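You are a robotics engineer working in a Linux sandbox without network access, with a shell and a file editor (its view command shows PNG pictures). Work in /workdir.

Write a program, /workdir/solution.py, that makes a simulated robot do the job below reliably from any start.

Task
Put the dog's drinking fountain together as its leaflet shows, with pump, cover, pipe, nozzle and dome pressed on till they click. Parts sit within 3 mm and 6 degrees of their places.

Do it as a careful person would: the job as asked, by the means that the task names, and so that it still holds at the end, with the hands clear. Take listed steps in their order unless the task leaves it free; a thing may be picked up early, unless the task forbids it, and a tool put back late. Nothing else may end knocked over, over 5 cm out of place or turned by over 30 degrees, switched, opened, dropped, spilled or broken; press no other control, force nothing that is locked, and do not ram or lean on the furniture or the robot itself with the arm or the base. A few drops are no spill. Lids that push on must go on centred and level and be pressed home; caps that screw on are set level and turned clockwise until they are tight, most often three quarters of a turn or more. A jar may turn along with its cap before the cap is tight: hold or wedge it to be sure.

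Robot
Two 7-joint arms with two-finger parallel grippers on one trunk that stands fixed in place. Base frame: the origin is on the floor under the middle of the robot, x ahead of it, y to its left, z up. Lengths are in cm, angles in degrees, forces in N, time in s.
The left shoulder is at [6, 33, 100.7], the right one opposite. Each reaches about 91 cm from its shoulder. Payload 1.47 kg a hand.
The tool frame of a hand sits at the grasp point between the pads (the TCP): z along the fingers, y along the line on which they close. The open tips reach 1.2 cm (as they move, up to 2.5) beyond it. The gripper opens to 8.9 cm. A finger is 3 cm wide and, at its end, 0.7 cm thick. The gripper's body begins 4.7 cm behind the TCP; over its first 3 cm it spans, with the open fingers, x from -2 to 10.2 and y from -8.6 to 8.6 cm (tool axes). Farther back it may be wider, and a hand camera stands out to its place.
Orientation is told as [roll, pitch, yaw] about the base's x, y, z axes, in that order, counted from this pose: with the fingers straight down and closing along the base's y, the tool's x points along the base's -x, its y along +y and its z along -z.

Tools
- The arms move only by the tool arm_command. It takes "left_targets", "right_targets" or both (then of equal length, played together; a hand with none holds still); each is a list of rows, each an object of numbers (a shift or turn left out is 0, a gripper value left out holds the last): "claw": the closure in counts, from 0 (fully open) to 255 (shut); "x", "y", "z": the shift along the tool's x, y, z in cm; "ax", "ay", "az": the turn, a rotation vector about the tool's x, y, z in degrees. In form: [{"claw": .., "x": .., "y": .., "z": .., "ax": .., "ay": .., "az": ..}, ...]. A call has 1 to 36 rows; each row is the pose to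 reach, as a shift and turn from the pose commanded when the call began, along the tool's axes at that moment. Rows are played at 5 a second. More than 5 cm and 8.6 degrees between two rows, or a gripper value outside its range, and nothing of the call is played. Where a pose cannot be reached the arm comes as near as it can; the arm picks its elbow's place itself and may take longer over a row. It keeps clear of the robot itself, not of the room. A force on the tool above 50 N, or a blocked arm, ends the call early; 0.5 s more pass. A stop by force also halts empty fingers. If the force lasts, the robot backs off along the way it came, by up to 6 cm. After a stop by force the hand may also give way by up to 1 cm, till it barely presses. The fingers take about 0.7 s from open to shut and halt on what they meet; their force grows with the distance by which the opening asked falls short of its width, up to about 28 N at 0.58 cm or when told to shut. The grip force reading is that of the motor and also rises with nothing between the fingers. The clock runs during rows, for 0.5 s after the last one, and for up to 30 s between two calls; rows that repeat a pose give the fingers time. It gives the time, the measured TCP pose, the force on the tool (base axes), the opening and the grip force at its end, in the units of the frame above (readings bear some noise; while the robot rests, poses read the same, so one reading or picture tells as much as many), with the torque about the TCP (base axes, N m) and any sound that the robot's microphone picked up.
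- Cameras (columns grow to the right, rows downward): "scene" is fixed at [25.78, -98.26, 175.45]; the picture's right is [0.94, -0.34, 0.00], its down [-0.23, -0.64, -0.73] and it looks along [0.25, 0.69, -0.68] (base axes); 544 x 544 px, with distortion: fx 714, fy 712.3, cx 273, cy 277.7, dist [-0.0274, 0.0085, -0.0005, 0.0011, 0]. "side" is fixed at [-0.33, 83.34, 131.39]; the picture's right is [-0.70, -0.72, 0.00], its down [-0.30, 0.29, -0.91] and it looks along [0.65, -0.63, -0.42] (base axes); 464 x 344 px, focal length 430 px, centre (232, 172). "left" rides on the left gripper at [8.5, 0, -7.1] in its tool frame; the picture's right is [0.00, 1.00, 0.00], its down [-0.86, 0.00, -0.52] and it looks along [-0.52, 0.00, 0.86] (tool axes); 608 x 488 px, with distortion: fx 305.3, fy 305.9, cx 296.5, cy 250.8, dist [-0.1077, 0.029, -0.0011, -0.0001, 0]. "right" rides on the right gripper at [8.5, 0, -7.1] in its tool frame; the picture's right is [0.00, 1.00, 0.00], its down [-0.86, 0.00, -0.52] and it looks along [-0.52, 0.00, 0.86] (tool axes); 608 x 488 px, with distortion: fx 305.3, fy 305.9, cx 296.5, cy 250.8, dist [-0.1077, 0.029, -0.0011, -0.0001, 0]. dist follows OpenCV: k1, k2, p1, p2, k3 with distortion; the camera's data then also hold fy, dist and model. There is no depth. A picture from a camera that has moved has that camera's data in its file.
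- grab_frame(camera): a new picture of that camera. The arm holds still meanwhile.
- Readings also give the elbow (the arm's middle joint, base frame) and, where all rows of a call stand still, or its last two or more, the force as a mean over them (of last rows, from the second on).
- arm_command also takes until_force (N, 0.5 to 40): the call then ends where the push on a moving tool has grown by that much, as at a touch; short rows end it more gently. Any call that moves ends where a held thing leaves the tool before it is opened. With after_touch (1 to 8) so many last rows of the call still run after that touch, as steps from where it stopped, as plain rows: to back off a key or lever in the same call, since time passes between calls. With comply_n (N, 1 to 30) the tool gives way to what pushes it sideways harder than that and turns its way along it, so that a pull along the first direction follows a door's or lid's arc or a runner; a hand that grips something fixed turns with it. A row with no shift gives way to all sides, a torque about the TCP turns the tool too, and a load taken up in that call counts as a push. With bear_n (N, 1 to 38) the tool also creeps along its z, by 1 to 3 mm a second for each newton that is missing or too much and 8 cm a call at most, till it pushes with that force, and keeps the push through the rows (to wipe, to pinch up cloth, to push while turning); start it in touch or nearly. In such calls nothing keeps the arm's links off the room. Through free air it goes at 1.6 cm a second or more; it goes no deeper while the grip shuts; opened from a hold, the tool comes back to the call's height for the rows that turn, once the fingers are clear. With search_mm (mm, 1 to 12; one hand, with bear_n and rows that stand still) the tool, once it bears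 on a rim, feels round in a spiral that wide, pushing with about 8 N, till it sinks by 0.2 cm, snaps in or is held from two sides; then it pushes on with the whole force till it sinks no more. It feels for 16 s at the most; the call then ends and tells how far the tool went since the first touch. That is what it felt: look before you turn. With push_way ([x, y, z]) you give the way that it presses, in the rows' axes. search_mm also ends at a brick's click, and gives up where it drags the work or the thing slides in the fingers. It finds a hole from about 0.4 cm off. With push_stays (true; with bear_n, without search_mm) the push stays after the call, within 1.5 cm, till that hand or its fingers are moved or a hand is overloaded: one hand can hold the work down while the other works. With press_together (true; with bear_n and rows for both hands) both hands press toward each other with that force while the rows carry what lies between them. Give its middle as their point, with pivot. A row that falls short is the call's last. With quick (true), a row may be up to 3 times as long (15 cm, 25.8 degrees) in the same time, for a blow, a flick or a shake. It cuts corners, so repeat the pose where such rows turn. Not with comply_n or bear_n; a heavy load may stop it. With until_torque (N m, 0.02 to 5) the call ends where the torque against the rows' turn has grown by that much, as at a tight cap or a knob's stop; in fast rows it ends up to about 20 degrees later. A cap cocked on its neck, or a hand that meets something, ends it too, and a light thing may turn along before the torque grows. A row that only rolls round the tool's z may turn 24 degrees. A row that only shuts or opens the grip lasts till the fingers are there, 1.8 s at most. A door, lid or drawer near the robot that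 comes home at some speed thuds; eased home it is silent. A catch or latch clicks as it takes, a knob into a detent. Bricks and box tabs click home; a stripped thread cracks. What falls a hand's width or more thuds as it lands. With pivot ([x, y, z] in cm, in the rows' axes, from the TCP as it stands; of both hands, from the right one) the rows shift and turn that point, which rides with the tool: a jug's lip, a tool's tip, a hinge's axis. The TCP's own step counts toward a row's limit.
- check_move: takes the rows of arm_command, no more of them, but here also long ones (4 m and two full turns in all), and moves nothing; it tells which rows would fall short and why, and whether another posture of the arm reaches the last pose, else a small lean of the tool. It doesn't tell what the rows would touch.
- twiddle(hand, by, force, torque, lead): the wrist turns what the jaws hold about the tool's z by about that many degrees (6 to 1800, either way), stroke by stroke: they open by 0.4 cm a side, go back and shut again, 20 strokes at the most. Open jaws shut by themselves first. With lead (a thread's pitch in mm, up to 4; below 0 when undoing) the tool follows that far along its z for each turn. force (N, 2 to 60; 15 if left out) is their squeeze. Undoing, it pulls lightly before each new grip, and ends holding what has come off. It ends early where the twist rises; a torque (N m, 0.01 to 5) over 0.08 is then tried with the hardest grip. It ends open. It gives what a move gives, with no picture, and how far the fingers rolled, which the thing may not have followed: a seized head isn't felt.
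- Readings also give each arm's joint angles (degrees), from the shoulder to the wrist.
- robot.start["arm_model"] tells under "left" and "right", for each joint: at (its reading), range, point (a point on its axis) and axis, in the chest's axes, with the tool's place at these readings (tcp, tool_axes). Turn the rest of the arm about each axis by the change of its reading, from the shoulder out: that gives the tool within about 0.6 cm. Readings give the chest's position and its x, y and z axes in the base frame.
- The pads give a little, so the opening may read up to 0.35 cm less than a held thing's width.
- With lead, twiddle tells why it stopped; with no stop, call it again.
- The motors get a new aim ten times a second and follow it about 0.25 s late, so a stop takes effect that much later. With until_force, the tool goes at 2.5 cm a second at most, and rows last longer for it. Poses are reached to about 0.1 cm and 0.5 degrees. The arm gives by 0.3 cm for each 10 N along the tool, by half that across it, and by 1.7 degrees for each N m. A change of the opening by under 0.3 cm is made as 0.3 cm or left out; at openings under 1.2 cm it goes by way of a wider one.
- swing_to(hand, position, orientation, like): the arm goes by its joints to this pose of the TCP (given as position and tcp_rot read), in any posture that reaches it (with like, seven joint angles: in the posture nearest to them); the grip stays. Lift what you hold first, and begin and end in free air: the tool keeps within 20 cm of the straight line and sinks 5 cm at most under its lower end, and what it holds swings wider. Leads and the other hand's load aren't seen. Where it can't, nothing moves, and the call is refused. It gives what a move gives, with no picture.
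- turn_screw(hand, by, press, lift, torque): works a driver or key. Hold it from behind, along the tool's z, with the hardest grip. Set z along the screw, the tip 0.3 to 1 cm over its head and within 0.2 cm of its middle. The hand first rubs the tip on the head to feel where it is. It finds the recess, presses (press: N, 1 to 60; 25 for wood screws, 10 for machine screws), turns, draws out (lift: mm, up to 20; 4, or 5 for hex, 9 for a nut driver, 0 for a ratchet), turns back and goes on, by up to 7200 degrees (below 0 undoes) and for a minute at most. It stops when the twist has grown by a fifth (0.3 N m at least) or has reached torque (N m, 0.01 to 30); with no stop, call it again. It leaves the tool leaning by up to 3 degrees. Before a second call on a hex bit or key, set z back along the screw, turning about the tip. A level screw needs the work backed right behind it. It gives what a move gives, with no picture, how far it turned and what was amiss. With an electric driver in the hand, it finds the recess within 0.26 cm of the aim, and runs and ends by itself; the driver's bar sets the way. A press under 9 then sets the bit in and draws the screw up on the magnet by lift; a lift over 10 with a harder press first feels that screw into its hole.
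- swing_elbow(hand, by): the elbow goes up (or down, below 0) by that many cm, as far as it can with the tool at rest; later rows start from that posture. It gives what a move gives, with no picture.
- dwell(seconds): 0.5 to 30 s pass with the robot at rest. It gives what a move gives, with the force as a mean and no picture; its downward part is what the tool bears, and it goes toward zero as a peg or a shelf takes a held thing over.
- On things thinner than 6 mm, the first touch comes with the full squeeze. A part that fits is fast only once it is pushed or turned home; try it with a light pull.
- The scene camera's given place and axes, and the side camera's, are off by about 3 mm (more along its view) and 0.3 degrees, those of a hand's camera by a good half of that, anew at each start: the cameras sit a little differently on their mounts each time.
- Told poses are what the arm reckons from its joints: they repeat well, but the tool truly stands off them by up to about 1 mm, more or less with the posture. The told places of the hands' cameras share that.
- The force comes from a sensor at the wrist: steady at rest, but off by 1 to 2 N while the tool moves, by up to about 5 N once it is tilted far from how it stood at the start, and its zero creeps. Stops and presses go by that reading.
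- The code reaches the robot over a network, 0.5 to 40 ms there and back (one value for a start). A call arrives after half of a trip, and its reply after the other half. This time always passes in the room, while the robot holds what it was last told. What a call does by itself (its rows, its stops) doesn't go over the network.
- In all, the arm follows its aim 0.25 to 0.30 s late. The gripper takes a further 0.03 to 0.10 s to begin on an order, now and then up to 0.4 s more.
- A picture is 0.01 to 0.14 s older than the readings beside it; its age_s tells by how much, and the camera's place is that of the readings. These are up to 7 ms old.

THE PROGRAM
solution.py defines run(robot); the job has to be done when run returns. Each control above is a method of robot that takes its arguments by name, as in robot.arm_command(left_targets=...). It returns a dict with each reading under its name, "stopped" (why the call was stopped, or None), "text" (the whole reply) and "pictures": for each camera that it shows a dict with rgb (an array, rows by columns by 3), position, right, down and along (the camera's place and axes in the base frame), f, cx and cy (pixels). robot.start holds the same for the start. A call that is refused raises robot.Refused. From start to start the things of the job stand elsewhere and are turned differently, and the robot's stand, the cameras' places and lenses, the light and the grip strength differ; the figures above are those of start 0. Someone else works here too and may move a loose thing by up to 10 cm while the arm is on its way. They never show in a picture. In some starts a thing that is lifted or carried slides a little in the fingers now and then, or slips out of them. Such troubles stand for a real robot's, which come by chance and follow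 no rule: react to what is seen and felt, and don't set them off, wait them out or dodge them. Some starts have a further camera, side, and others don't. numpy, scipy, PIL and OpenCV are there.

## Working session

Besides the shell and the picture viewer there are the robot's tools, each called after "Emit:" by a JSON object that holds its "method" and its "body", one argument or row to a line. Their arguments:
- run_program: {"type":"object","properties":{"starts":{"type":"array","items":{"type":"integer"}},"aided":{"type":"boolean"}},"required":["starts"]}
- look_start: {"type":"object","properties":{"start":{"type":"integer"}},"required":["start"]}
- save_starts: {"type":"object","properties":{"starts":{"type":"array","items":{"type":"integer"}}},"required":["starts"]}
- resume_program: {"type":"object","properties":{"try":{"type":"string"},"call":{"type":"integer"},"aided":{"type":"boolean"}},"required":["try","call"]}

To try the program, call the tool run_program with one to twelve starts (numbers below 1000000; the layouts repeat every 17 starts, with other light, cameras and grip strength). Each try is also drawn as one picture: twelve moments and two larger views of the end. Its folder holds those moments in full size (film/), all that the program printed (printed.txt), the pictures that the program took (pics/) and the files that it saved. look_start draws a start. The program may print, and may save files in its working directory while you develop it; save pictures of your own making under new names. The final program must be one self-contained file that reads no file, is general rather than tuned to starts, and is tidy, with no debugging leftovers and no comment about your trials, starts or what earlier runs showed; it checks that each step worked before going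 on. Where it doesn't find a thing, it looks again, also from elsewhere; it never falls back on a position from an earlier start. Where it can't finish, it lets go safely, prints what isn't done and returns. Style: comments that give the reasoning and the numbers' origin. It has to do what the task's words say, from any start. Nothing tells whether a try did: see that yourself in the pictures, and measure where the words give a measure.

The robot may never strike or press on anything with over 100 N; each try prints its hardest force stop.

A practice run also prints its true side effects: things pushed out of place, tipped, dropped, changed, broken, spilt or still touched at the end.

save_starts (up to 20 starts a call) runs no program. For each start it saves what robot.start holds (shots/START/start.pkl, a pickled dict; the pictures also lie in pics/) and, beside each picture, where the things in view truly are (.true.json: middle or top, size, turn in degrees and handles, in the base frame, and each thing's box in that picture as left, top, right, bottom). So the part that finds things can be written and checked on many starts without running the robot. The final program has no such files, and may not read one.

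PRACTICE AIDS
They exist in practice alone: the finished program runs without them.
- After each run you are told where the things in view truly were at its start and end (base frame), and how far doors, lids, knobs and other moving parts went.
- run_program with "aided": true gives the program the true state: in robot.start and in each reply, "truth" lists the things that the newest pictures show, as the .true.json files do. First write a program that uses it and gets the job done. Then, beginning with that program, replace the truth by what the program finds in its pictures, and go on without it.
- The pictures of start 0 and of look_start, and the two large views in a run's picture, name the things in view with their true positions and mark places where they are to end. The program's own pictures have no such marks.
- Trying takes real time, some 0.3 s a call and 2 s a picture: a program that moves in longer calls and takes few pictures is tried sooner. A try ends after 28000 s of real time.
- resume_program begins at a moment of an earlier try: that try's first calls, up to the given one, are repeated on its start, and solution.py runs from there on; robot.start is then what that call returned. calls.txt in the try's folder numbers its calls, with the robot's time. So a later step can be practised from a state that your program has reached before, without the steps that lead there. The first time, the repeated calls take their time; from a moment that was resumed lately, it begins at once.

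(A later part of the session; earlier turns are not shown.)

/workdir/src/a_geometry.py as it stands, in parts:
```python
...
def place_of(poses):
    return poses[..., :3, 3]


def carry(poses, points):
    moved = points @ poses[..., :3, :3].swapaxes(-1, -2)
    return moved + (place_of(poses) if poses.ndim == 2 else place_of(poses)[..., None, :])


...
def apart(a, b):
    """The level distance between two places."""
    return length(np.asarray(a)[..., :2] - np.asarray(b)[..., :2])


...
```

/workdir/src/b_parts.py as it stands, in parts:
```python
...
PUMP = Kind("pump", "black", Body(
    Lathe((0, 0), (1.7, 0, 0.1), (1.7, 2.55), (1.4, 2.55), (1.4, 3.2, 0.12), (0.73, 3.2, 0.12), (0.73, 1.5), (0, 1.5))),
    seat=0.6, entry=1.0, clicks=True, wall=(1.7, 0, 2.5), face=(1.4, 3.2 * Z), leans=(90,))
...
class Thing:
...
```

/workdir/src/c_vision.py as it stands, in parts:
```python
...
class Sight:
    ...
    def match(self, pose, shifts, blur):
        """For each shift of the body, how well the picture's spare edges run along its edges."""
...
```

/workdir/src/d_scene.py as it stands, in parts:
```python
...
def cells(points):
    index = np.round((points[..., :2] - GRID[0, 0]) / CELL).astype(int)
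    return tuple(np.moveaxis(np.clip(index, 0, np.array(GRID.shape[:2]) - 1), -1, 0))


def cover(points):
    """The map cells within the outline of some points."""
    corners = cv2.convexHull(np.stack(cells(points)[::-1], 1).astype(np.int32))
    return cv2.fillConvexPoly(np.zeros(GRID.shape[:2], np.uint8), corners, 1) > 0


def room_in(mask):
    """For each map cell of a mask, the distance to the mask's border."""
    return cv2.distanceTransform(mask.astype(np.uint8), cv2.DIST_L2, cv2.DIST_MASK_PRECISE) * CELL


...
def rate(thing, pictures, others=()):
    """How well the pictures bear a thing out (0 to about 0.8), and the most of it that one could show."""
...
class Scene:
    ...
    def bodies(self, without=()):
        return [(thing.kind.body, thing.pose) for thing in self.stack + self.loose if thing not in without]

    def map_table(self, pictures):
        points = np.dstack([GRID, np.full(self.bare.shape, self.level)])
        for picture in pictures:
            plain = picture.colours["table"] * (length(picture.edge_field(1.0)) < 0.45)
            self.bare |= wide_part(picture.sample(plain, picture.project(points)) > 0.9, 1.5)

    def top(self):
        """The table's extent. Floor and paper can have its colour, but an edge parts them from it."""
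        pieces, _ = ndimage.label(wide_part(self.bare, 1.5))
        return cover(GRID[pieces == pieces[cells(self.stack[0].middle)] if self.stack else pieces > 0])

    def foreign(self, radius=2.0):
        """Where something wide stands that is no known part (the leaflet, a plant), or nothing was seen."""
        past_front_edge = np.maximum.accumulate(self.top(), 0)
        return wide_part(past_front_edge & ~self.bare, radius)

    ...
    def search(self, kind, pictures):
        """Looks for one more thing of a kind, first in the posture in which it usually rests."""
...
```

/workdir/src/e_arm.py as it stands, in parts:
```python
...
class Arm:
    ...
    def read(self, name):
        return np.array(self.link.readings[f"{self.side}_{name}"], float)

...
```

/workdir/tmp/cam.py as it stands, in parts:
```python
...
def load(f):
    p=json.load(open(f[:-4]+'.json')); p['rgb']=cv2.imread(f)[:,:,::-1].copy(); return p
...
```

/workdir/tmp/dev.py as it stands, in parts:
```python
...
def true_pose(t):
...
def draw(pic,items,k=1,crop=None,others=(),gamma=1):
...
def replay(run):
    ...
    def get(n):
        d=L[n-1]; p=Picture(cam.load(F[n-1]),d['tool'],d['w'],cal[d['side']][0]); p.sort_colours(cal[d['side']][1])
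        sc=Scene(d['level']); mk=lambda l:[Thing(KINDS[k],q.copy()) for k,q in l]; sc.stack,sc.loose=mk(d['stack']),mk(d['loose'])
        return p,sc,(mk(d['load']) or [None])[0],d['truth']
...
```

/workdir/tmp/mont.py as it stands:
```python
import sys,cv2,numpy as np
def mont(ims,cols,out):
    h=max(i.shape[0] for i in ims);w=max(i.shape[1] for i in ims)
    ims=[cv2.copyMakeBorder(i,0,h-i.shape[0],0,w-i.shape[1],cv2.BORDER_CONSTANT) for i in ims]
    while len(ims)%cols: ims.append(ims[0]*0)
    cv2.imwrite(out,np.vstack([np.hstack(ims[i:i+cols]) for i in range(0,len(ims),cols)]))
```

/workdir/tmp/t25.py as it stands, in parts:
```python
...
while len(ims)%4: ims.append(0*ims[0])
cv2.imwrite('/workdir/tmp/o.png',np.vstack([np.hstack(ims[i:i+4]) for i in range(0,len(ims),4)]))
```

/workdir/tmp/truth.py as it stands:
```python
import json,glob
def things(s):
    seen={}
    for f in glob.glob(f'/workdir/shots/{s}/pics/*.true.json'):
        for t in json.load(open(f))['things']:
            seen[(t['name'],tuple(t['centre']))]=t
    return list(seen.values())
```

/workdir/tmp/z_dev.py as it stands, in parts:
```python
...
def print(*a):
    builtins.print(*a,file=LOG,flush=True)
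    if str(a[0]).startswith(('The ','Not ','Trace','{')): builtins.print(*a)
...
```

```bash
cd /workdir; cat > tmp/t30.py <<'E'
from dev import *
for s in (18,19,21,23,24,27,28,29,31):
    L=pickle.load(open(f'/workdir/runs/017_start{s}/log.pkl','rb'))
    print('==',s); last=None
    for d in L:
        T={t['name']:t for t in d['truth']}
        n=T.get('nozzle'); p=T.get('riser pipe')
        if n and p and n['centre'][2]>87 and n['centre'][2]<92 and apart(n['centre'],p['centre'])<1.5:
            line=f"noz {np.array(n['centre'])-[*p['centre'][:2],88.2]} tilt {n['tilt']} yaw {n['yaw']} | pipe z{p['centre'][2]} tilt {p['tilt']} yaw {p['yaw']}"
            if line!=last: print(d['n'],line)
            last=line
E
python3 tmp/t30.py
```

```text
== 18
60 noz [-0.1  0.2  2.3] tilt 1 yaw 101.0 | pipe z83.5 tilt 0 yaw -105.0
61 noz [-0.1  0.   0.1] tilt 4 yaw 101.0 | pipe z83.5 tilt 0 yaw -105.0
== 19
62 noz [0.1 0.  2.4] tilt 0 yaw 88.0 | pipe z83.5 tilt 0 yaw -97.0
63 noz [-0.2  0.7  0.6] tilt 28 yaw 78.0 | pipe z83.5 tilt 0 yaw -98.0
67 noz [-0.1  0.7  0.6] tilt 28 yaw 79.0 | pipe z83.5 tilt 1 yaw -98.0
68 noz [-0.2  0.7  0.5] tilt 28 yaw 78.0 | pipe z83.5 tilt 0 yaw -98.0
== 21
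55 noz [ 0.1 -0.1  2.5] tilt 1 yaw -167.0 | pipe z83.5 tilt 0 yaw -111.0
56 noz [-0.2 -0.1  0.3] tilt 9 yaw -167.0 | pipe z83.5 tilt 0 yaw -111.0
== 23
57 noz [-0.1  0.   2.6] tilt 1 yaw -133.0 | pipe z83.5 tilt 0 yaw -105.0
58 noz [-0.6  0.3  0.6] tilt 25 yaw -135.0 | pipe z83.5 tilt 0 yaw -106.0
62 noz [-0.6  0.3  0.5] tilt 27 yaw -134.0 | pipe z83.5 tilt 0 yaw -106.0
68 noz [-0.6  0.4  0.5] tilt 28 yaw -134.0 | pipe z83.5 tilt 0 yaw -106.0
69 noz [-0.6  0.3  0.5] tilt 27 yaw -134.0 | pipe z83.5 tilt 0 yaw -106.0
== 24
53 noz [-0.1  0.   2.5] tilt 1 yaw 152.0 | pipe z83.5 tilt 0 yaw -104.0
54 noz [-0.1  0.   0. ] tilt 1 yaw 151.0 | pipe z83.5 tilt 0 yaw -104.0
== 27
54 noz [ 0.  -0.1  2.3] tilt 0 yaw 143.0 | pipe z83.5 tilt 0 yaw -118.0
55 noz [0.1 0.  0.5] tilt 0 yaw 143.0 | pipe z83.5 tilt 0 yaw -119.0
56 noz [-0.1 -0.1  0.4] tilt 4 yaw 144.0 | pipe z83.5 tilt 0 yaw -119.0
== 28
54 noz [ 0.  -0.2  2.4] tilt 0 yaw 150.0 | pipe z83.5 tilt 0 yaw -120.0
55 noz [0.  0.  0.5] tilt 0 yaw 150.0 | pipe z83.5 tilt 0 yaw -119.0
56 noz [-0.3  0.   0.3] tilt 11 yaw 150.0 | pipe z83.5 tilt 0 yaw -119.0
== 29
54 noz [0.  0.  2.3] tilt 0 yaw 150.0 | pipe z83.5 tilt 0 yaw -105.0
55 noz [-0.2  0.   0.3] tilt 7 yaw 150.0 | pipe z83.5 tilt 0 yaw -105.0
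== 31
57 noz [-0.1 -0.1  2.4] tilt 0 yaw 69.0 | pipe z83.5 tilt 0 yaw -104.0
58 noz [0.  0.  0.5] tilt 0 yaw 69.0 | pipe z83.5 tilt 0 yaw -104.0
59 noz [0. 0. 0.] tilt 1 yaw 69.0 | pipe z83.5 tilt 0 yaw -104.0
```

```bash
cd /workdir; grep -h -A1 '!! MOVE' runs/017_*/log.txt | cut -c1-420; echo; python3 - <<'E'
import glob,re
import collections
for f in sorted(glob.glob('/workdir/runs/017_*/log.txt')):
    L=open(f).read().split('\n'); part=None; out=[]
    for i,l in enumerate(L):
        if l.startswith('ROUTE'): part=l.split()[1]+('c' if 'cover' in l else '')
        if 'heard=snap' in l:
            fs=[float(re.search(r'F\[\s*\S+\s+\S+\s+(\S+?)\s*\]',x).group(1)) for x in L[i-1:i+2] if 'nudge' in x]
            out.append(f"{part}:{'/'.join('%.0f'%x for x in fs)}")
        if 'blocked' in l: out.append(f"BLOCK {part}")
        if 'heard=pop' in l: out.append(f"POP {part}")
    print(f.split('/')[-2],' '.join(out))
E
```

```text
  !! MOVE left 1 from [ 51.22 -21.71  76.86] tilt10 az-45 [ 41.1  55.4  14.6  70.9 -18.2  45.7  15.4] to [ 51.22 -21.71  81.86] tilt10 az-45 at [ 51.27 -21.62  81.76] tilt10 az-45 [ 40.4  50.9  15.7  70.7 -16.8  50.4  14.4] t: 241.8 | left joints allow a turn about the tool's z of: [200.0, -180.0] | stopped in row 4 (left hand): the held thing left the tool; the commanded pose is now the measured one
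The foam sleeve: stopped in row 4 (left hand): the held thing left the tool; the commanded pose is now the measured one.
--
  !! MOVE left 1 from [71.14 -4.7  90.18] tilt24 az-30 [ 10.1  48.4  30.6  71.2 -31.   43.2  15.4] to [71.14 -4.7  91.68] tilt24 az-30 at [71.4  -5.   92.56] tilt25 az-30 [ 10.4  47.3  31.1  69.5 -30.3  44.9  14.9] t: 327.9 | left joints allow a turn about the tool's z of: [200.0, -190.0]
The riser pipe: the arm fell short of its aim.
  !! MOVE left 2 from [71.4  -5.   92.56] tilt25 az-30 [ 10.4  47.3  31.1  69.5 -30.3  44.9  14.9] to [71.05 -4.6  92.56] tilt24 az-30 at [70.83 -4.37 91.7 ] tilt23 az-30 [ 10.4  46.9  30.6  70.6 -30.3  46.1  15.4] t: 329.0 | left joints allow a turn about the tool's z of: [200.0, -190.0]
The riser pipe: the arm fell short of its aim.

017_start18 pump:12/16 pumpc:12/15 riser:27/30 POP steel steel:-1/1 nozzle:14/17 dome:9/12
017_start19 pump:19/22 pumpc:22/25 riser:26/28 BLOCK nozzle BLOCK nozzle POP nozzle nozzle:2 BLOCK nozzle POP nozzle nozzle:2 POP dome
017_start21 pump:22/25 pumpc:20/24 riser:20/23 BLOCK nozzle
017_start23 pump:20/22 pumpc:13/16 riser:25/28 BLOCK nozzle BLOCK nozzle BLOCK nozzle POP dome dome:8/4 POP dome dome:19/10
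017_start24 pump:21/24 pumpc:20/23 riser:20/24 nozzle:15/16 dome:14/18
017_start26 pump:31/0 BLOCK pump pumpc:5/-0
017_start27 pump:14/18 pumpc:19/22 riser:14/18 POP nozzle nozzle: BLOCK nozzle
017_start28 pump:13/16 pumpc:13/17 riser:16/18 POP riser riser:16/19 POP riser riser:16/19 POP nozzle nozzle:13/17 BLOCK nozzle
017_start29 pump:22/26 pumpc:9/12 riser:27/30 BLOCK nozzle
017_start30 
017_start31 pump:15/20 pumpc:20/22 riser:19/23 POP nozzle nozzle: nozzle:29/2 dome:20/23
017_start32 pump:16/21 pumpc:21/25
```

```bash
cd /workdir; grep -v -e nudge runs/017_start30/log.txt | cut -c1-140 | head -40; grep -B12 -A6 '!! MOVE' runs/017_start29/log.txt | grep -v nudge | cut -c1-150 | head -50
```

```text
 pic1 left t15 [ 51.91  52.04 105.16] tilt39 az-0 w8.9
 pic2 left t18 [ 51.86  29.92 105.22] tilt39 az-0 w8.9
 pic3 left t20 [ 51.93   8.04 105.15] tilt39 az0 w8.9
 pic4 right t28 [ 51.81 -52.13 105.73] tilt39 az-0 w8.9
 pic5 right t30 [ 51.81 -29.96 105.37] tilt39 az0 w8.9
 pic6 right t33 [ 51.81  -7.98 105.39] tilt39 az0 w8.9
  search basin: 0.69 [68.56 -1.25 77.13] lean0 e[0.06 0.05 0.03] a0.0 cpu4
  search filter holder: 0.68 [66.56 36.31 75.5 ] lean0 e[ 0.16  0.01 -0.  ] a0.0 y-0.6 cpu4
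  search steel plate: 0.68 [ 79.43 -33.14  75.2 ] lean0 e[0.13 0.06 0.  ] a0.0 cpu2
  search peg stand: 0.52 [50.12 24.59 75.9 ] lean0 e[ 0.12 -0.01 -0.  ] a0.0 y-0.3 cpu6
  search charcoal filter: 0.62 [ 57.03 -46.98  74.85] lean0 e[ 0.13  0.02 -0.05] a0.0 y0.6 cpu6
  search charcoal filter: 0.61 [ 59.48 -19.61  74.85] lean0 e[ 0.08 -0.01 -0.05] a0.0 y-0.5 cpu6
  search slotted tower: 0.73 [50.78  2.87 78.  ] lean0 e[ 0.08 -0.03  0.  ] a0.0 cpu3
  search riser pipe: 0.60 [50.05 24.51 79.1 ] lean0 e[ 0.05 -0.09 -0.  ] a0.0 cpu2
  search foam sleeve: 0.64 [ 61.93 -31.57  75.7 ] lean0 e[0.13 0.03 0.  ] a0.0 cpu2
  search dome: 0.69 [85.81 -5.72 75.  ] lean0 e[0.11 0.08 0.  ] a0.0 cpu2
  search pump cover: 0.60 [ 47.03 -30.66  75.6 ] lean0 e[0.13 0.04 0.  ] a0.0
  search nozzle: 0.67 [ 47.72 -12.99  75.3 ] lean90 e[ 0.12  0.01 -0.  ] a0.4 cpu2
  search pump: none cpu8
  search impeller: none cpu12
 pic7 left t70 [41.82 24.39 90.57] tilt39 az0 w8.9
  search pump: none
  search impeller: none cpu2
 pic8 left t78 [44.31 68.26 87.67] tilt39 az-0 w8.9
  search pump: none
  search impeller: none
 pic9 left t83 [42.02 16.04 87.3 ] tilt39 az0 w8.9
  search pump: none cpu2
  search impeller: 0.80 [47.32 16.29 76.05] lean0 e[ 0.02 -0.01 -0.05] a0.0 cpu3
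 pic10 left t92 [46.98 50.04 86.9 ] tilt39 az0 w8.9
  search pump: none
 pic11 left t96 [64.78 50.01 87.12] tilt39 az0 w8.9
  search pump: none
 pic12 left t102 [47.   29.92 87.13] tilt39 az0 w8.9
  search pump: none cpu2
 pic13 left t106 [64.91 30.   87.15] tilt39 az0 w8.9
  search pump: none
 pic14 left t110 [46.73 10.11 87.16] tilt39 az0 w8.9
  search pump: none
 pic15 left t115 [64.98  9.79 99.83] tilt39 az-0 w8.9
  !! t324 left heard=snap stopped=None [70.78 -4.51 90.19] tilt27 az-30 w0.0
  !! MOVE left 1 from [71.14 -4.7  90.18] tilt24 az-30 [ 10.1  48.4  30.6  71.2 -31.   43.2  15.4] to [71.14 -4.7  91.68] tilt24 az-30 at [71.4  -5.  
The riser pipe: the arm fell short of its aim.
  !! MOVE left 2 from [71.4  -5.   92.56] tilt25 az-30 [ 10.4  47.3  31.1  69.5 -30.3  44.9  14.9] to [71.05 -4.6  92.56] tilt24 az-30 at [70.83 -4.37
The riser pipe: the arm fell short of its aim.
   lower free=True off[-0.05  0.05 -0.07] q[ 10.  47.  30.  71. -30.  44.  15.]
   sink free=False off[-0.02  0.01  0.87]
```

```bash
cd /workdir; grep -B22 -A14 -m1 '!! MOVE' runs/017_start29/log.txt | cut -c1-110; grep -n -B3 -A12 'search pump: none' runs/017_start30/log.txt | sed -n 60,64p | cut -c1-100; python3 - <<'E'
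import pickle
L=pickle.load(open('/workdir/runs/017_start30/log.pkl','rb'))
for d in L[:24]:
    print(d['n'],d['side'],d['tool'][:3,3].round(),[ (t['centre'],t['tilt']) for t in d['truth'] if t['name']=='pump'])
E
```

```text
   sink free=False off[0.05 0.01 0.18]
     nudge [71.01 -4.54 87.46] F[-0.7 -0.3  4.7] w1.73
     nudge [70.96 -4.51 87.46] F[-0.2 -0.9  6.5] w1.73
     nudge [70.94 -4.5  87.49] F[-0.2 -1.   7.4] w1.73
     nudge [70.98 -4.51 87.5 ] F[-0.2 -0.7  3.2] w1.73
     nudge [70.99 -4.52 87.5 ] F[-0.1 -0.8  1.8] w1.73
  INSERT True
   lower free=True off[0.02 0.   0.05] q[ 10.  48.  32.  70. -31.  45.  15.]
   sink free=False off[0.01 0.   0.93]
     nudge [71.12 -4.69 90.41] F[-0.7 -0.6  5.2] w0.0
     nudge [70.89 -4.58 90.38] F[ 0.2 -0.8  8.3] w0.0
     nudge [70.84 -4.61 90.37] F[ 0.4 -0.9 12. ] w0.0
     nudge [70.83 -4.61 90.34] F[-0.1 -0.7 16.5] w0.0
     nudge [70.81 -4.58 90.32] F[ 0.1 -1.1 20.2] w0.0
     nudge [70.7  -4.61 90.3 ] F[ 0.2 -1.1 23.8] w0.0
     nudge [70.62 -4.59 90.23] F[-0.3 -1.1 27.2] w0.0
  !! t324 left heard=snap stopped=None [70.78 -4.51 90.19] tilt27 az-30 w0.0
     nudge [70.78 -4.51 90.19] F[ 5.  -3.5 29.7] w0.0
     nudge [71.02 -4.64 90.18] F[ 0.7 -0.3 16.6] w0.0
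     nudge [71.11 -4.7  90.17] F[-0.6 -0.1  8.1] w0.0
     nudge [71.15 -4.71 90.17] F[-1.7  0.7  5.3] w0.0
     nudge [71.14 -4.7  90.18] F[-1.1  0.2  1.7] w0.0
  !! MOVE left 1 from [71.14 -4.7  90.18] tilt24 az-30 [ 10.1  48.4  30.6  71.2 -31.   43.2  15.4] to [71.14 -
The riser pipe: the arm fell short of its aim.
  !! MOVE left 2 from [71.4  -5.   92.56] tilt25 az-30 [ 10.4  47.3  31.1  69.5 -30.3  44.9  14.9] to [71.05 -
The riser pipe: the arm fell short of its aim.
   lower free=True off[-0.05  0.05 -0.07] q[ 10.  47.  30.  71. -30.  44.  15.]
   sink free=False off[-0.02  0.01  0.87]
     nudge [71.06 -4.6  90.36] F[-1.5 -0.2  4.1] w0.0
     nudge [70.98 -4.54 90.34] F[ 0.6 -1.1  5.4] w0.0
     nudge [71.   -4.56 90.33] F[-0.1 -0.6  6.8] w0.0
     nudge [71.02 -4.56 90.33] F[-0.2 -1.   3. ] w0.0
  FEEL -0.06 clicks=3 t336
ROUTE slotted tower left [72.77 35.86 82.64] tilt19 az-0 -> seat
 pic28 left t343 [72.76 35.75 87.43] tilt19 az0 w8.8
  confirm slotted tower True 0.73 [73.29 35.78 77.94] lean0 e[-0.01  0.08 -0.06] a0.0
   lower free=True off[ 0.    0.   -0.08] q[-22.  36.  22.  97. -21.  32.  10.]
75:  search pump: none cpu3
76- pic30 right t222 [ 64.88 -10.04 105.39] tilt39 az-0 w8.9
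77:  search pump: none
78- pic31 right t226 [ 46.94 -30.03  90.49] tilt39 az0 w8.9
79:  search pump: none cpu3
1 left [ 52.  52. 105.] [([52.2, -6.1, 75.6], 0)]
2 left [ 52.  30. 105.] [([52.2, -6.1, 75.6], 0)]
3 left [ 52.   8. 105.] [([52.2, -6.1, 75.6], 0)]
4 right [ 52. -52. 106.] [([52.2, -6.1, 75.6], 0)]
5 right [ 52. -30. 105.] [([52.2, -6.1, 75.6], 0)]
6 right [ 52.  -8. 105.] [([52.2, -6.1, 75.6], 0)]
7 left [42. 24. 91.] [([52.2, -6.1, 75.6], 0)]
8 left [44. 68. 88.] [([52.2, -6.1, 75.6], 0)]
9 left [42. 16. 87.] [([52.2, -6.1, 75.6], 0)]
10 left [47. 50. 87.] [([52.2, -6.1, 75.6], 0)]
11 left [65. 50. 87.] [([52.2, -6.1, 75.6], 0)]
12 left [47. 30. 87.] [([52.2, -6.1, 75.6], 0)]
13 left [65. 30. 87.] [([52.2, -6.1, 75.6], 0)]
14 left [47. 10. 87.] [([52.2, -6.1, 75.6], 0)]
15 left [ 65.  10. 100.] [([52.2, -6.1, 75.6], 0)]
16 right [ 47. -10.  91.] [([52.2, -6.1, 75.6], 0)]
17 right [ 65. -10. 105.] [([52.2, -6.1, 75.6], 0)]
18 right [ 47. -30.  91.] [([52.2, -6.1, 75.6], 0)]
19 right [ 65. -30.  88.] [([52.2, -6.1, 75.6], 0)]
20 right [ 47. -50.  87.] [([52.2, -6.1, 75.6], 0)]
21 right [ 65. -50.  87.] [([52.2, -6.1, 75.6], 0)]
22 right [ 72. -74.  87.] [([52.2, -6.1, 75.6], 0)]
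23 left [47. 50. 88.] [([52.2, -6.1, 75.6], 0)]
24 left [65. 50. 87.] [([52.2, -6.1, 75.6], 0)]
```

```bash
cd /workdir; cat > tmp/t31.py <<'E'
from dev import *
get=replay('017_start30')
sc=Scene(74.0); ps=[get(k)[0] for k in range(1,7)]; sc.map_table(ps)
p,s2,_,T=get(16); sc.stack,sc.loose=s2.stack,s2.loose
for t in sc.stack+sc.loose: sc.bare|=room_in(~cover(carry(t.pose,t.kind.body.corners)))<1
sc.map_table([get(k)[0] for k in range(7,17)])
area = (room_in(sc.top()) > 0.5) & (room_in(~sc.foreign(PUMP.body.radius + 2)) > 1)
P=true_pose([t for t in T if t['name']=='pump'][0]); print('area',area[cells(place_of(P))],'bare',sc.bare[cells(place_of(P))], 'foreign',sc.foreign()[cells(place_of(P))])
for q in ps+[p]: print(rate(Thing(PUMP,P),[q],sc.bodies()))
m=np.dstack([sc.bare*255,area*255,sc.foreign()*255]).astype(np.uint8)[::-1,::-1]
m=cv2.resize(m,None,fx=0.85,fy=0.85)
cv2.imwrite('tmp/o.png',np.vstack([np.pad(m,((0,0),(0,1216-m.shape[1]),(0,0))),np.hstack([draw(ps[5],[]),draw(p,[])])]))
E
python3 tmp/t31.py
```

```text
area False bare False foreign True
(np.float64(0.0), np.float64(0.0))
(np.float64(0.5520363907788832), np.float64(0.888235294117647))
(np.float64(0.49632525915125675), np.float64(0.9830508474576272))
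(np.float64(0.0), np.float64(0.0))
(np.float64(0.5969250090280969), np.float64(1.0))
(np.float64(0.5736565003628784), np.float64(1.0))
(np.float64(0.6381919156602578), np.float64(1.0))
```

View /workdir/tmp/o.png

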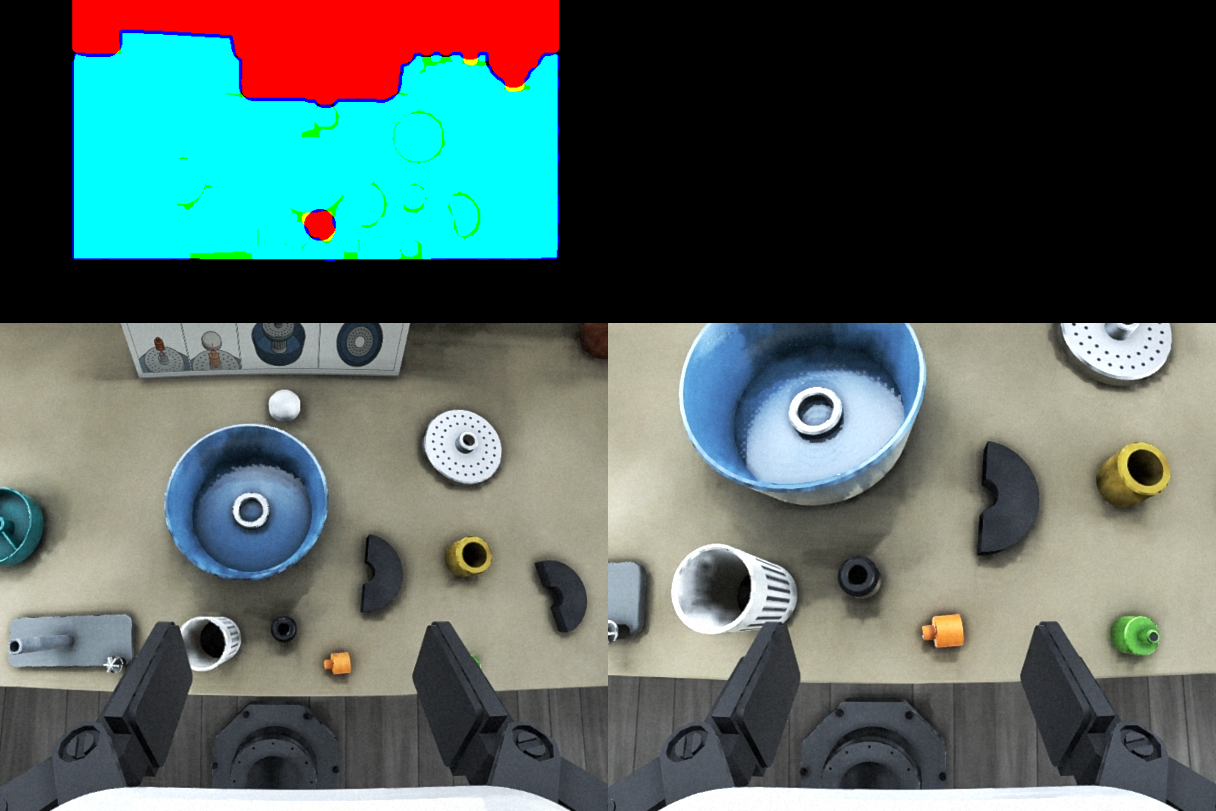

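```bash
cd /workdir; grep -B14 -A12 -m1 'blocked' runs/017_start26/log.txt | cut -c1-130; echo; grep -B6 -A26 -m1 'heard=pop' runs/017_start28/log.txt | cut -c1-110; echo;  grep -B10 -A6 'no way to put' runs/017_start19/log.txt | cut -c1-130;  grep -B8 -A3 'heard=pop' runs/017_start18/log.txt | cut -c1-130
```

```text
     nudge [69.13 -2.25 78.67] F[-0.2  0.3  1.9] w3.37
     nudge [69.12 -2.24 78.67] F[ 0.5 -0.3  4.7] w3.37
     nudge [69.11 -2.24 78.66] F[ 0.1 -0.1  5.8] w3.37
     nudge [69.11 -2.24 78.67] F[-0.1  0.2  2.6] w3.37
  INSERT True
   lower free=True off[-0.02  0.02  0.01] q[ 17.  60.  24.  56. -24.  60.   9.]
   sink free=False off[ 0.01 -0.02  1.04]
     nudge [69.71 -2.64 80.64] F[-3.5  1.6  7.3] w1.39
     nudge [69.58 -2.55 80.59] F[ 0.7 -1.4  9.1] w1.39
     nudge [69.6  -2.58 80.59] F[-0.1 -0.3 12.9] w1.39
     nudge [69.56 -2.56 80.59] F[ 0.3 -1.  18.2] w1.39
     nudge [69.47 -2.54 80.58] F[-1.1 -0.3 21.8] w1.39
     nudge [69.43 -2.52 80.55] F[-0.7 -0.1 26.2] w1.45
     nudge [69.44 -2.52 80.57] F[-0.5  0.  31. ] w1.45
  !! t132 left heard=snap stopped=stopped in row 1 (left hand): the arm was blocked (hand on something outside); the commanded pos
     nudge [69.49 -2.51 80.57] F[-0.1 -1.1  0.3] w1.39
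  FEEL 0.17 clicks=1 t132
ROUTE impeller left [56.63 42.21 77.98] tilt10 az3 -> seat
 pic12 left t140 [56.63 42.23 87.6 ] tilt10 az3 w8.88
  confirm slotted tower False 0.00 [67.37 36.54 78.  ] lean0 e[-3.13 -7.56  0.  ] a0.0
  confirm impeller True 0.76 [56.08 42.1  75.25] lean0 e[-0.02  0.1  -0.05] a0.0
  search slotted tower: none
The impeller: the slotted tower is no longer where it was.
 pic13 left t144 [60.22 36.54 87.33] tilt39 az-0 w8.88
  search slotted tower: 0.53 [70.5  44.15 78.  ] lean0 e[0.   0.05 0.  ] a0.0
ROUTE impeller left [56.55 42.13 77.98] tilt10 az4 -> seat
 pic14 left t148 [56.49 42.14 86.41] tilt10 az3 w8.88

     nudge [76.19 13.21 90.39] F[ 0.8  0.5 15.8] w0.0
  !! t317 left heard=snap stopped=None [76.24 13.05 90.29] tilt18 az-15 w0.0
     nudge [76.24 13.05 90.29] F[ 3.7 -2.1 18.3] w0.0
     nudge [76.36 13.04 90.29] F[ 1.3 -1.  10. ] w0.0
     nudge [76.45 13.02 90.28] F[-0.4 -0.4  5.3] w0.0
     nudge [76.47 13.01 90.29] F[-0.6 -0.1  1.9] w0.0
  !! t320 left heard=pop stopped=None [76.54 13.09 91.7 ] tilt16 az-15 w0.0
  FEEL -0.10 clicks=2 t320
   lower free=True off[0.01 0.04 0.  ] q[ 24.  46. -14.  66.  11.  54.  -4.]
   sink free=False off[0.02 0.01 0.95]
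     nudge [76.44 13.07 90.43] F[ 0.  -0.3  4.6] w0.0
     nudge [76.27 13.13 90.42] F[ 0.6 -0.6  8.8] w0.0
     nudge [76.24 13.1  90.4 ] F[ 1.  -0.5 12.2] w0.0
     nudge [76.18 13.17 90.35] F[ 0.5  0.  16. ] w0.0
  !! t328 left heard=snap stopped=None [76.28 13.05 90.3 ] tilt18 az-15 w0.0
     nudge [76.28 13.05 90.3 ] F[ 2.9 -1.1 18.8] w0.0
     nudge [76.36 13.02 90.29] F[ 0.9 -0.1  9.4] w0.0
     nudge [76.41 13.01 90.29] F[0.4 0.  5.3] w0.0
     nudge [76.43 13.   90.28] F[0.2 0.2 1.9] w0.0
  !! t331 left heard=pop stopped=None [76.47 13.   91.7 ] tilt16 az-15 w0.0
  FEEL -0.11 clicks=2 t331
   lower free=True off[0.01 0.05 0.13] q[ 24.  45. -13.  67.  11.  53.  -4.]
   sink free=False off[0.06 0.   0.96]
     nudge [76.51 13.02 90.41] F[-0.3  0.   4.2] w0.0
     nudge [76.3  13.11 90.44] F[ 0.6 -0.4  8.7] w0.0
     nudge [76.3  13.11 90.42] F[ 0.4 -0.1 12.1] w0.0
     nudge [76.21 13.13 90.37] F[ 0.7 -0.1 15.5] w0.0
  !! t338 left heard=snap stopped=None [76.26 13.08 90.28] tilt18 az-15 w0.0
     nudge [76.26 13.08 90.28] F[ 2.1 -1.4 18.9] w0.0
     nudge [76.36 13.06 90.29] F[ 0.4 -0.8 10.5] w0.0
     nudge [76.41 13.04 90.29] F[-0.6 -0.2  5.3] w0.0
     nudge [76.44 13.01 90.3 ] F[-0.6  0.2  2. ] w0.0
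  FEEL -0.09 clicks=3 t342

   lower free=True off[-0.01  0.06  0.06] q[ 167.  -58. -139.   76.  -49.   42.   25.]
 pic53 right t631 [ 76.12 -14.47  80.09] tilt19 az15 w4.48
  confirm steel plate True 0.61 [ 76.03 -14.56  75.28] lean0 e[-0.07 -0.06  0.08] a0.0
   lower free=True off[-0.04 -0.03 -0.09] q[ 166.  -61. -136.   75.  -54.   43.   27.]
   grip 0.0 -> 3.0 27.4N F[ 0.6  0.6 -1. ]
  !! cannot reach right [70.62  6.6  88.32] tilt19 az28
  !! cannot reach right [70.63  6.57 88.32] tilt19 az13
  !! cannot reach right [70.59  6.64 88.32] tilt19 az58
  !! cannot reach right [70.64  6.55 88.32] tilt19 az-2
  !! cannot reach right [70.56  6.65 88.32] tilt19 az73
The steel plate: there is no way to put it down as it is held.
 pic54 right t638 [ 55.82 -20.02  82.3 ] tilt19 az15 w3.0
  hold 0.38 d[0.02 0.02 0.01] r[ 0.33 -0.72  0.11] e[-0.04 -0.06  0.15] a0.8
   lower free=True off[0.07 0.08 0.02] q[ 141.  -29. -131.  130.  -62.   20.   46.]
   sink free=False off[0.1  0.02 0.52]
ROUTE steel plate left [ 56.08 -20.33  78.33] tilt10 az-45 -> seat
 pic55 left t659 [ 55.91 -20.42  87.38] tilt10 az-45 w8.83
--
   lower free=True off[-0.01  0.02  0.04] q[ 166.  -76. -114.   59.  -50.   66.  -56.]
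 pic70 right t906 [72.26 -7.22 79.36] tilt19 az90 w6.31
  confirm dome True 0.40 [72.19 -7.19 75.08] lean0 e[-0.11 -0.59 -0.02] a180.0
   lower free=True off[ 0.02 -0.04 -0.08] q[ 165.  -78. -115.   61.  -51.   64.  -56.]
   grip 0.0 -> 4.76 27.9N F[ 1.1  0.6 -0.5]
  !! cannot reach right [70.37  6.37 91.66] tilt19 az28
  !! cannot reach right [70.34  6.43 91.66] tilt19 az13
  !! cannot reach right [70.45  6.28 91.66] tilt19 az58
  !! cannot reach right [70.34  6.49 91.66] tilt19 az-2
  !! cannot reach right [70.51  6.26 91.66] tilt19 az73
The dome: there is no way to put it down as it is held.
 pic71 right t914 [51.64  9.25 84.65] tilt19 az45 w4.76
  hold 0.65 d[ 0.79  0.01 -0.77] r[0.12 5.39 0.06] e[-0.   -0.11  1.05] a173.8
   lower free=False off[-0.    0.06  0.2 ] q[ 174.  -58. -121.  100.  -68.   48.   38.]
The dome: something is in the way on the table.
Not done: the dome could not be fitted.
In leaving: there is no way to put it down as it is held.
In leaving: there is no way to put it down as it is held.
In leaving: there is no way to put it down as it is held.
{'arm_command': 4632.8, 'grab_frame': 105.9, 'check_move': 152.4} real 5260 cpu 124 mounts [array([-0.01,  0.01, -0.1 ]), array([-
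  hold 0.63 d[ 0.02 -0.04  0.01] r[-0.01 -0.   -0.  ] e[-0.1   0.01  0.05] a1.2
  stack True 0.69 [70.64  4.47 77.17] e[0.04 0.27 0.07] a0.0 top e[0.12 0.04 0.09] a0.0 y-2.9
   sink free=False off[-0.01  0.06  2.84]
     nudge [70.42  4.09 90.81] F[-0.4 -0.7 -1.3] w2.95
     nudge [70.42  4.04 90.49] F[-1.3 -1.3 -0.3] w2.95
     nudge [70.4   4.01 90.35] F[-1.4 -1.6  0.6] w2.95
     nudge [70.23  3.93 89.97] F[ 0.2 -0.1 -0.8] w2.95
     nudge [70.32  3.95 89.65] F[-1.5 -2.7  0.1] w2.95
  !! t672 right heard=pop stopped=None [70.33  4.02 89.37] tilt33 az56 w2.95
     nudge [70.33  4.02 89.37] F[-0.6 -0.7 -0.7] w2.95
     nudge [70.22  4.01 88.97] F[-0.6 -0.5 -0.6] w2.95
  !! t673 right heard=snap stopped=None [70.32  3.95 88.86] tilt33 az56 w2.95
```

```bash
cd /workdir; python3 - <<'E'
import glob,re,pickle
import numpy as np
s=pickle.load(open(sorted(glob.glob('shots/*/start.pkl'))[0],'rb'))
for side in ('left','right'):
    m=s['arm_model'][side]; print(side,[j['range'] for j in (m['joints'] if 'joints' in m else m)] if True else 0)
for f in sorted(glob.glob('shots/*/start.pkl'))[:17:3]:
    s=pickle.load(open(f,'rb')); print(s['left_joint angles'],s['right_joint angles'])
for f in sorted(glob.glob('/workdir/runs/017_*/log.txt')):
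    side=None; seq={'left':'','right':''}
    for l in open(f):
        m=re.match(r'ROUTE .* (left|right) ',l) or re.match(r' pic\d+ (left|right)',l)
        if m: side=m.group(1); ok=True
        if 'INSERT' in l: ok=False
        m=re.search(r'q\[(.*)\]',l)
        if m and ok:
            q=[float(x) for x in m.group(1).split()]; seq[side]+='F' if q[1]<0 else '.'
    print(f.split('/')[-2],seq, sum('cannot reach' in l for l in open(f)))
E
grep -B12 -A3 'heard=snap' runs/017_start26/log.txt | tail -18 | cut -c1-120
```

```text
ROUTE impeller left [56.63 42.21 77.98] tilt10 az3 -> seat
--
  confirm pump cover True 0.77 [ 57.82 -26.98  75.6 ] lean0 e[-0.08  0.02  0.  ] a0.0
   lower free=True off[0.   0.03 0.01] q[-47.  48.  60. 113. -53.  53.  41.]
   grip 0.0 -> 3.37 27.5N F[ 0.3  0.1 -0.2]
 pic20 right t208 [65.92 -4.26 84.67] tilt0 az30 w3.37
  hold 0.74 d[-0.    0.06 -0.  ] r[ 0. -0. -0.] e[-0.04 -0.1   0.03] a0.6
  stack True 0.49 [69.22 -2.34 77.13] e[ 0.12 -0.14  0.03] a0.0 top e[ 0.02 -0.14 -0.05] a0.0
   lower free=True off[ 0.03 -0.08 -0.1 ] q[  4.  70.  55.  48. -51.  80.  13.]
 pic21 right t211 [69.22 -2.37 81.74] tilt0 az30 w3.37
  hold 0.72 d[ 0.01 -0.03  0.  ] r[ 0. -0.  0.] e[-0.06 -0.09 -0.  ] a0.1
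  stack True 0.49 [69.19 -2.34 77.13] e[ 0.09 -0.14  0.03] a0.0 top e[-0.01 -0.14 -0.05] a0.0
   sink free=False off[ 0.04 -0.    0.6 ]
     nudge [69.21 -2.28 80.53] F[-1.6 -0.6  4.7] w3.37
  !! t215 right heard=snap stopped=None [69.07 -2.27 80.07] tilt0 az30 w3.37
     nudge [69.07 -2.27 80.07] F[ 3.   3.2 -0.2] w3.37
     nudge [69.08 -2.26 80.07] F[-6.  -1.9  7. ] w3.37
     nudge [69.07 -2.26 80.06] F[-0.9  1.4  0. ] w3.37Traceback (most recent call last):
  File "<stdin>", line 5, in <module>
TypeError: string indices must be integers, not 'str'
```

```bash
cd /workdir; python3 - <<'E'
import glob,re,pickle
import numpy as np
s=pickle.load(open(sorted(glob.glob('shots/*/start.pkl'))[0],'rb'))
print(str(s['arm_model']['left'])[:900])
for f in sorted(glob.glob('shots/*/start.pkl'))[:17:4]:
    s=pickle.load(open(f,'rb')); print(s['left_joint angles'],s['right_joint angles'])
for f in sorted(glob.glob('/workdir/runs/017_*/log.txt')):
    side=None; seq={'left':'','right':''}
    for l in open(f):
        m=re.match(r'ROUTE .* (left|right) ',l) or re.match(r' pic\d+ (left|right)',l)
        if m: side=m.group(1); ok=True
        if 'INSERT' in l: ok=False
        m=re.search(r'q\[(.*)\]',l)
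        if m and ok:
            q=[float(x) for x in m.group(1).split()]; seq[side]+='F' if q[1]<0 else '.'
    print(f.split('/')[-2],seq, sum('cannot reach' in l for l in open(f)))
E
```

```text
{'at': [71.71, -31.43, -47.82, 124.21, -23.19, 79.01, -146.91], 'range': [[-175.0, 175.0], [-116.0, 118.0], [-175.0, 175.0], [-3.0, 181.0], [-175.0, 175.0], [-95.0, 178.0], [-175.0, 175.0]], 'point': [[6.0, 33.0, 0.0], [6.0, 33.0, 0.0], [1.2, 47.51, 25.0], [5.84, 45.87, 26.84], [36.82, 29.34, 27.32], [36.82, 29.34, 27.32], [43.19, 25.19, 17.62]], 'axis': [[0.0, 0.0, -1.0], [0.9495, 0.3139, 0.0], [0.1637, -0.4952, -0.8532], [0.4391, 0.8111, -0.3865], [-0.8226, 0.5359, 0.1901], [0.5459, 0.8379, 0.0001], [-0.0005, 0.0001, 1.0]], 'slides': [False, False, False, False, False, False, False], 'tcp': [43.19, 25.18, 2.64], 'tool_axes': [[-1.0, -0.0001, -0.0005], [-0.0001, 1.0, -0.0001], [0.0005, -0.0001, -1.0]]}
[71.7, -31.4, -47.8, 124.2, -23.2, 79.0, -146.9] [58.2, -24.6, -20.3, 117.3, -8.3, 86.0, -139.8]
[-52.7, -14.9, 8.2, 110.0, 2.1, 84.7, 135.0] [83.0, -22.3, -51.7, 124.1, -18.3, 71.0, -140.4]
[84.3, -36.8, -47.9, 119.4, -26.4, 87.5, -136.0] [25.8, -2.3, 5.6, 114.8, 0.2, 67.5, -148.6]
[-57.0, -15.4, 7.1, 120.4, 2.1, 74.9, 129.2] [61.2, -22.2, -22.4, 118.7, -8.3, 82.0, -138.3]
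[40.1, -11.9, -13.3, 118.8, -2.9, 72.8, -152.1] [81.8, -29.6, -47.6, 118.6, -21.6, 82.9, -139.0]
017_start18 {'left': '.................FFFFFF', 'right': '......................'} 2
017_start19 {'left': '............F........................', 'right': '..........FFFFFF'} 10
017_start21 {'left': '......................', 'right': '................'} 0
017_start23 {'left': '.......................', 'right': '........................'} 0
017_start24 {'left': '..............................', 'right': '.........'} 0
017_start26 {'left': '.......', 'right': '.......'} 0
017_start27 {'left': '................', 'right': '.......................'} 0
017_start28 {'left': '....................................', 'right': '...'} 0
017_start29 {'left': '...................', 'right': '...................'} 0
017_start30 {'left': '', 'right': 'F'} 0
017_start31 {'left': '................................', 'right': '.............'} 0
017_start32 {'left': '...........', 'right': '....'} 0
```

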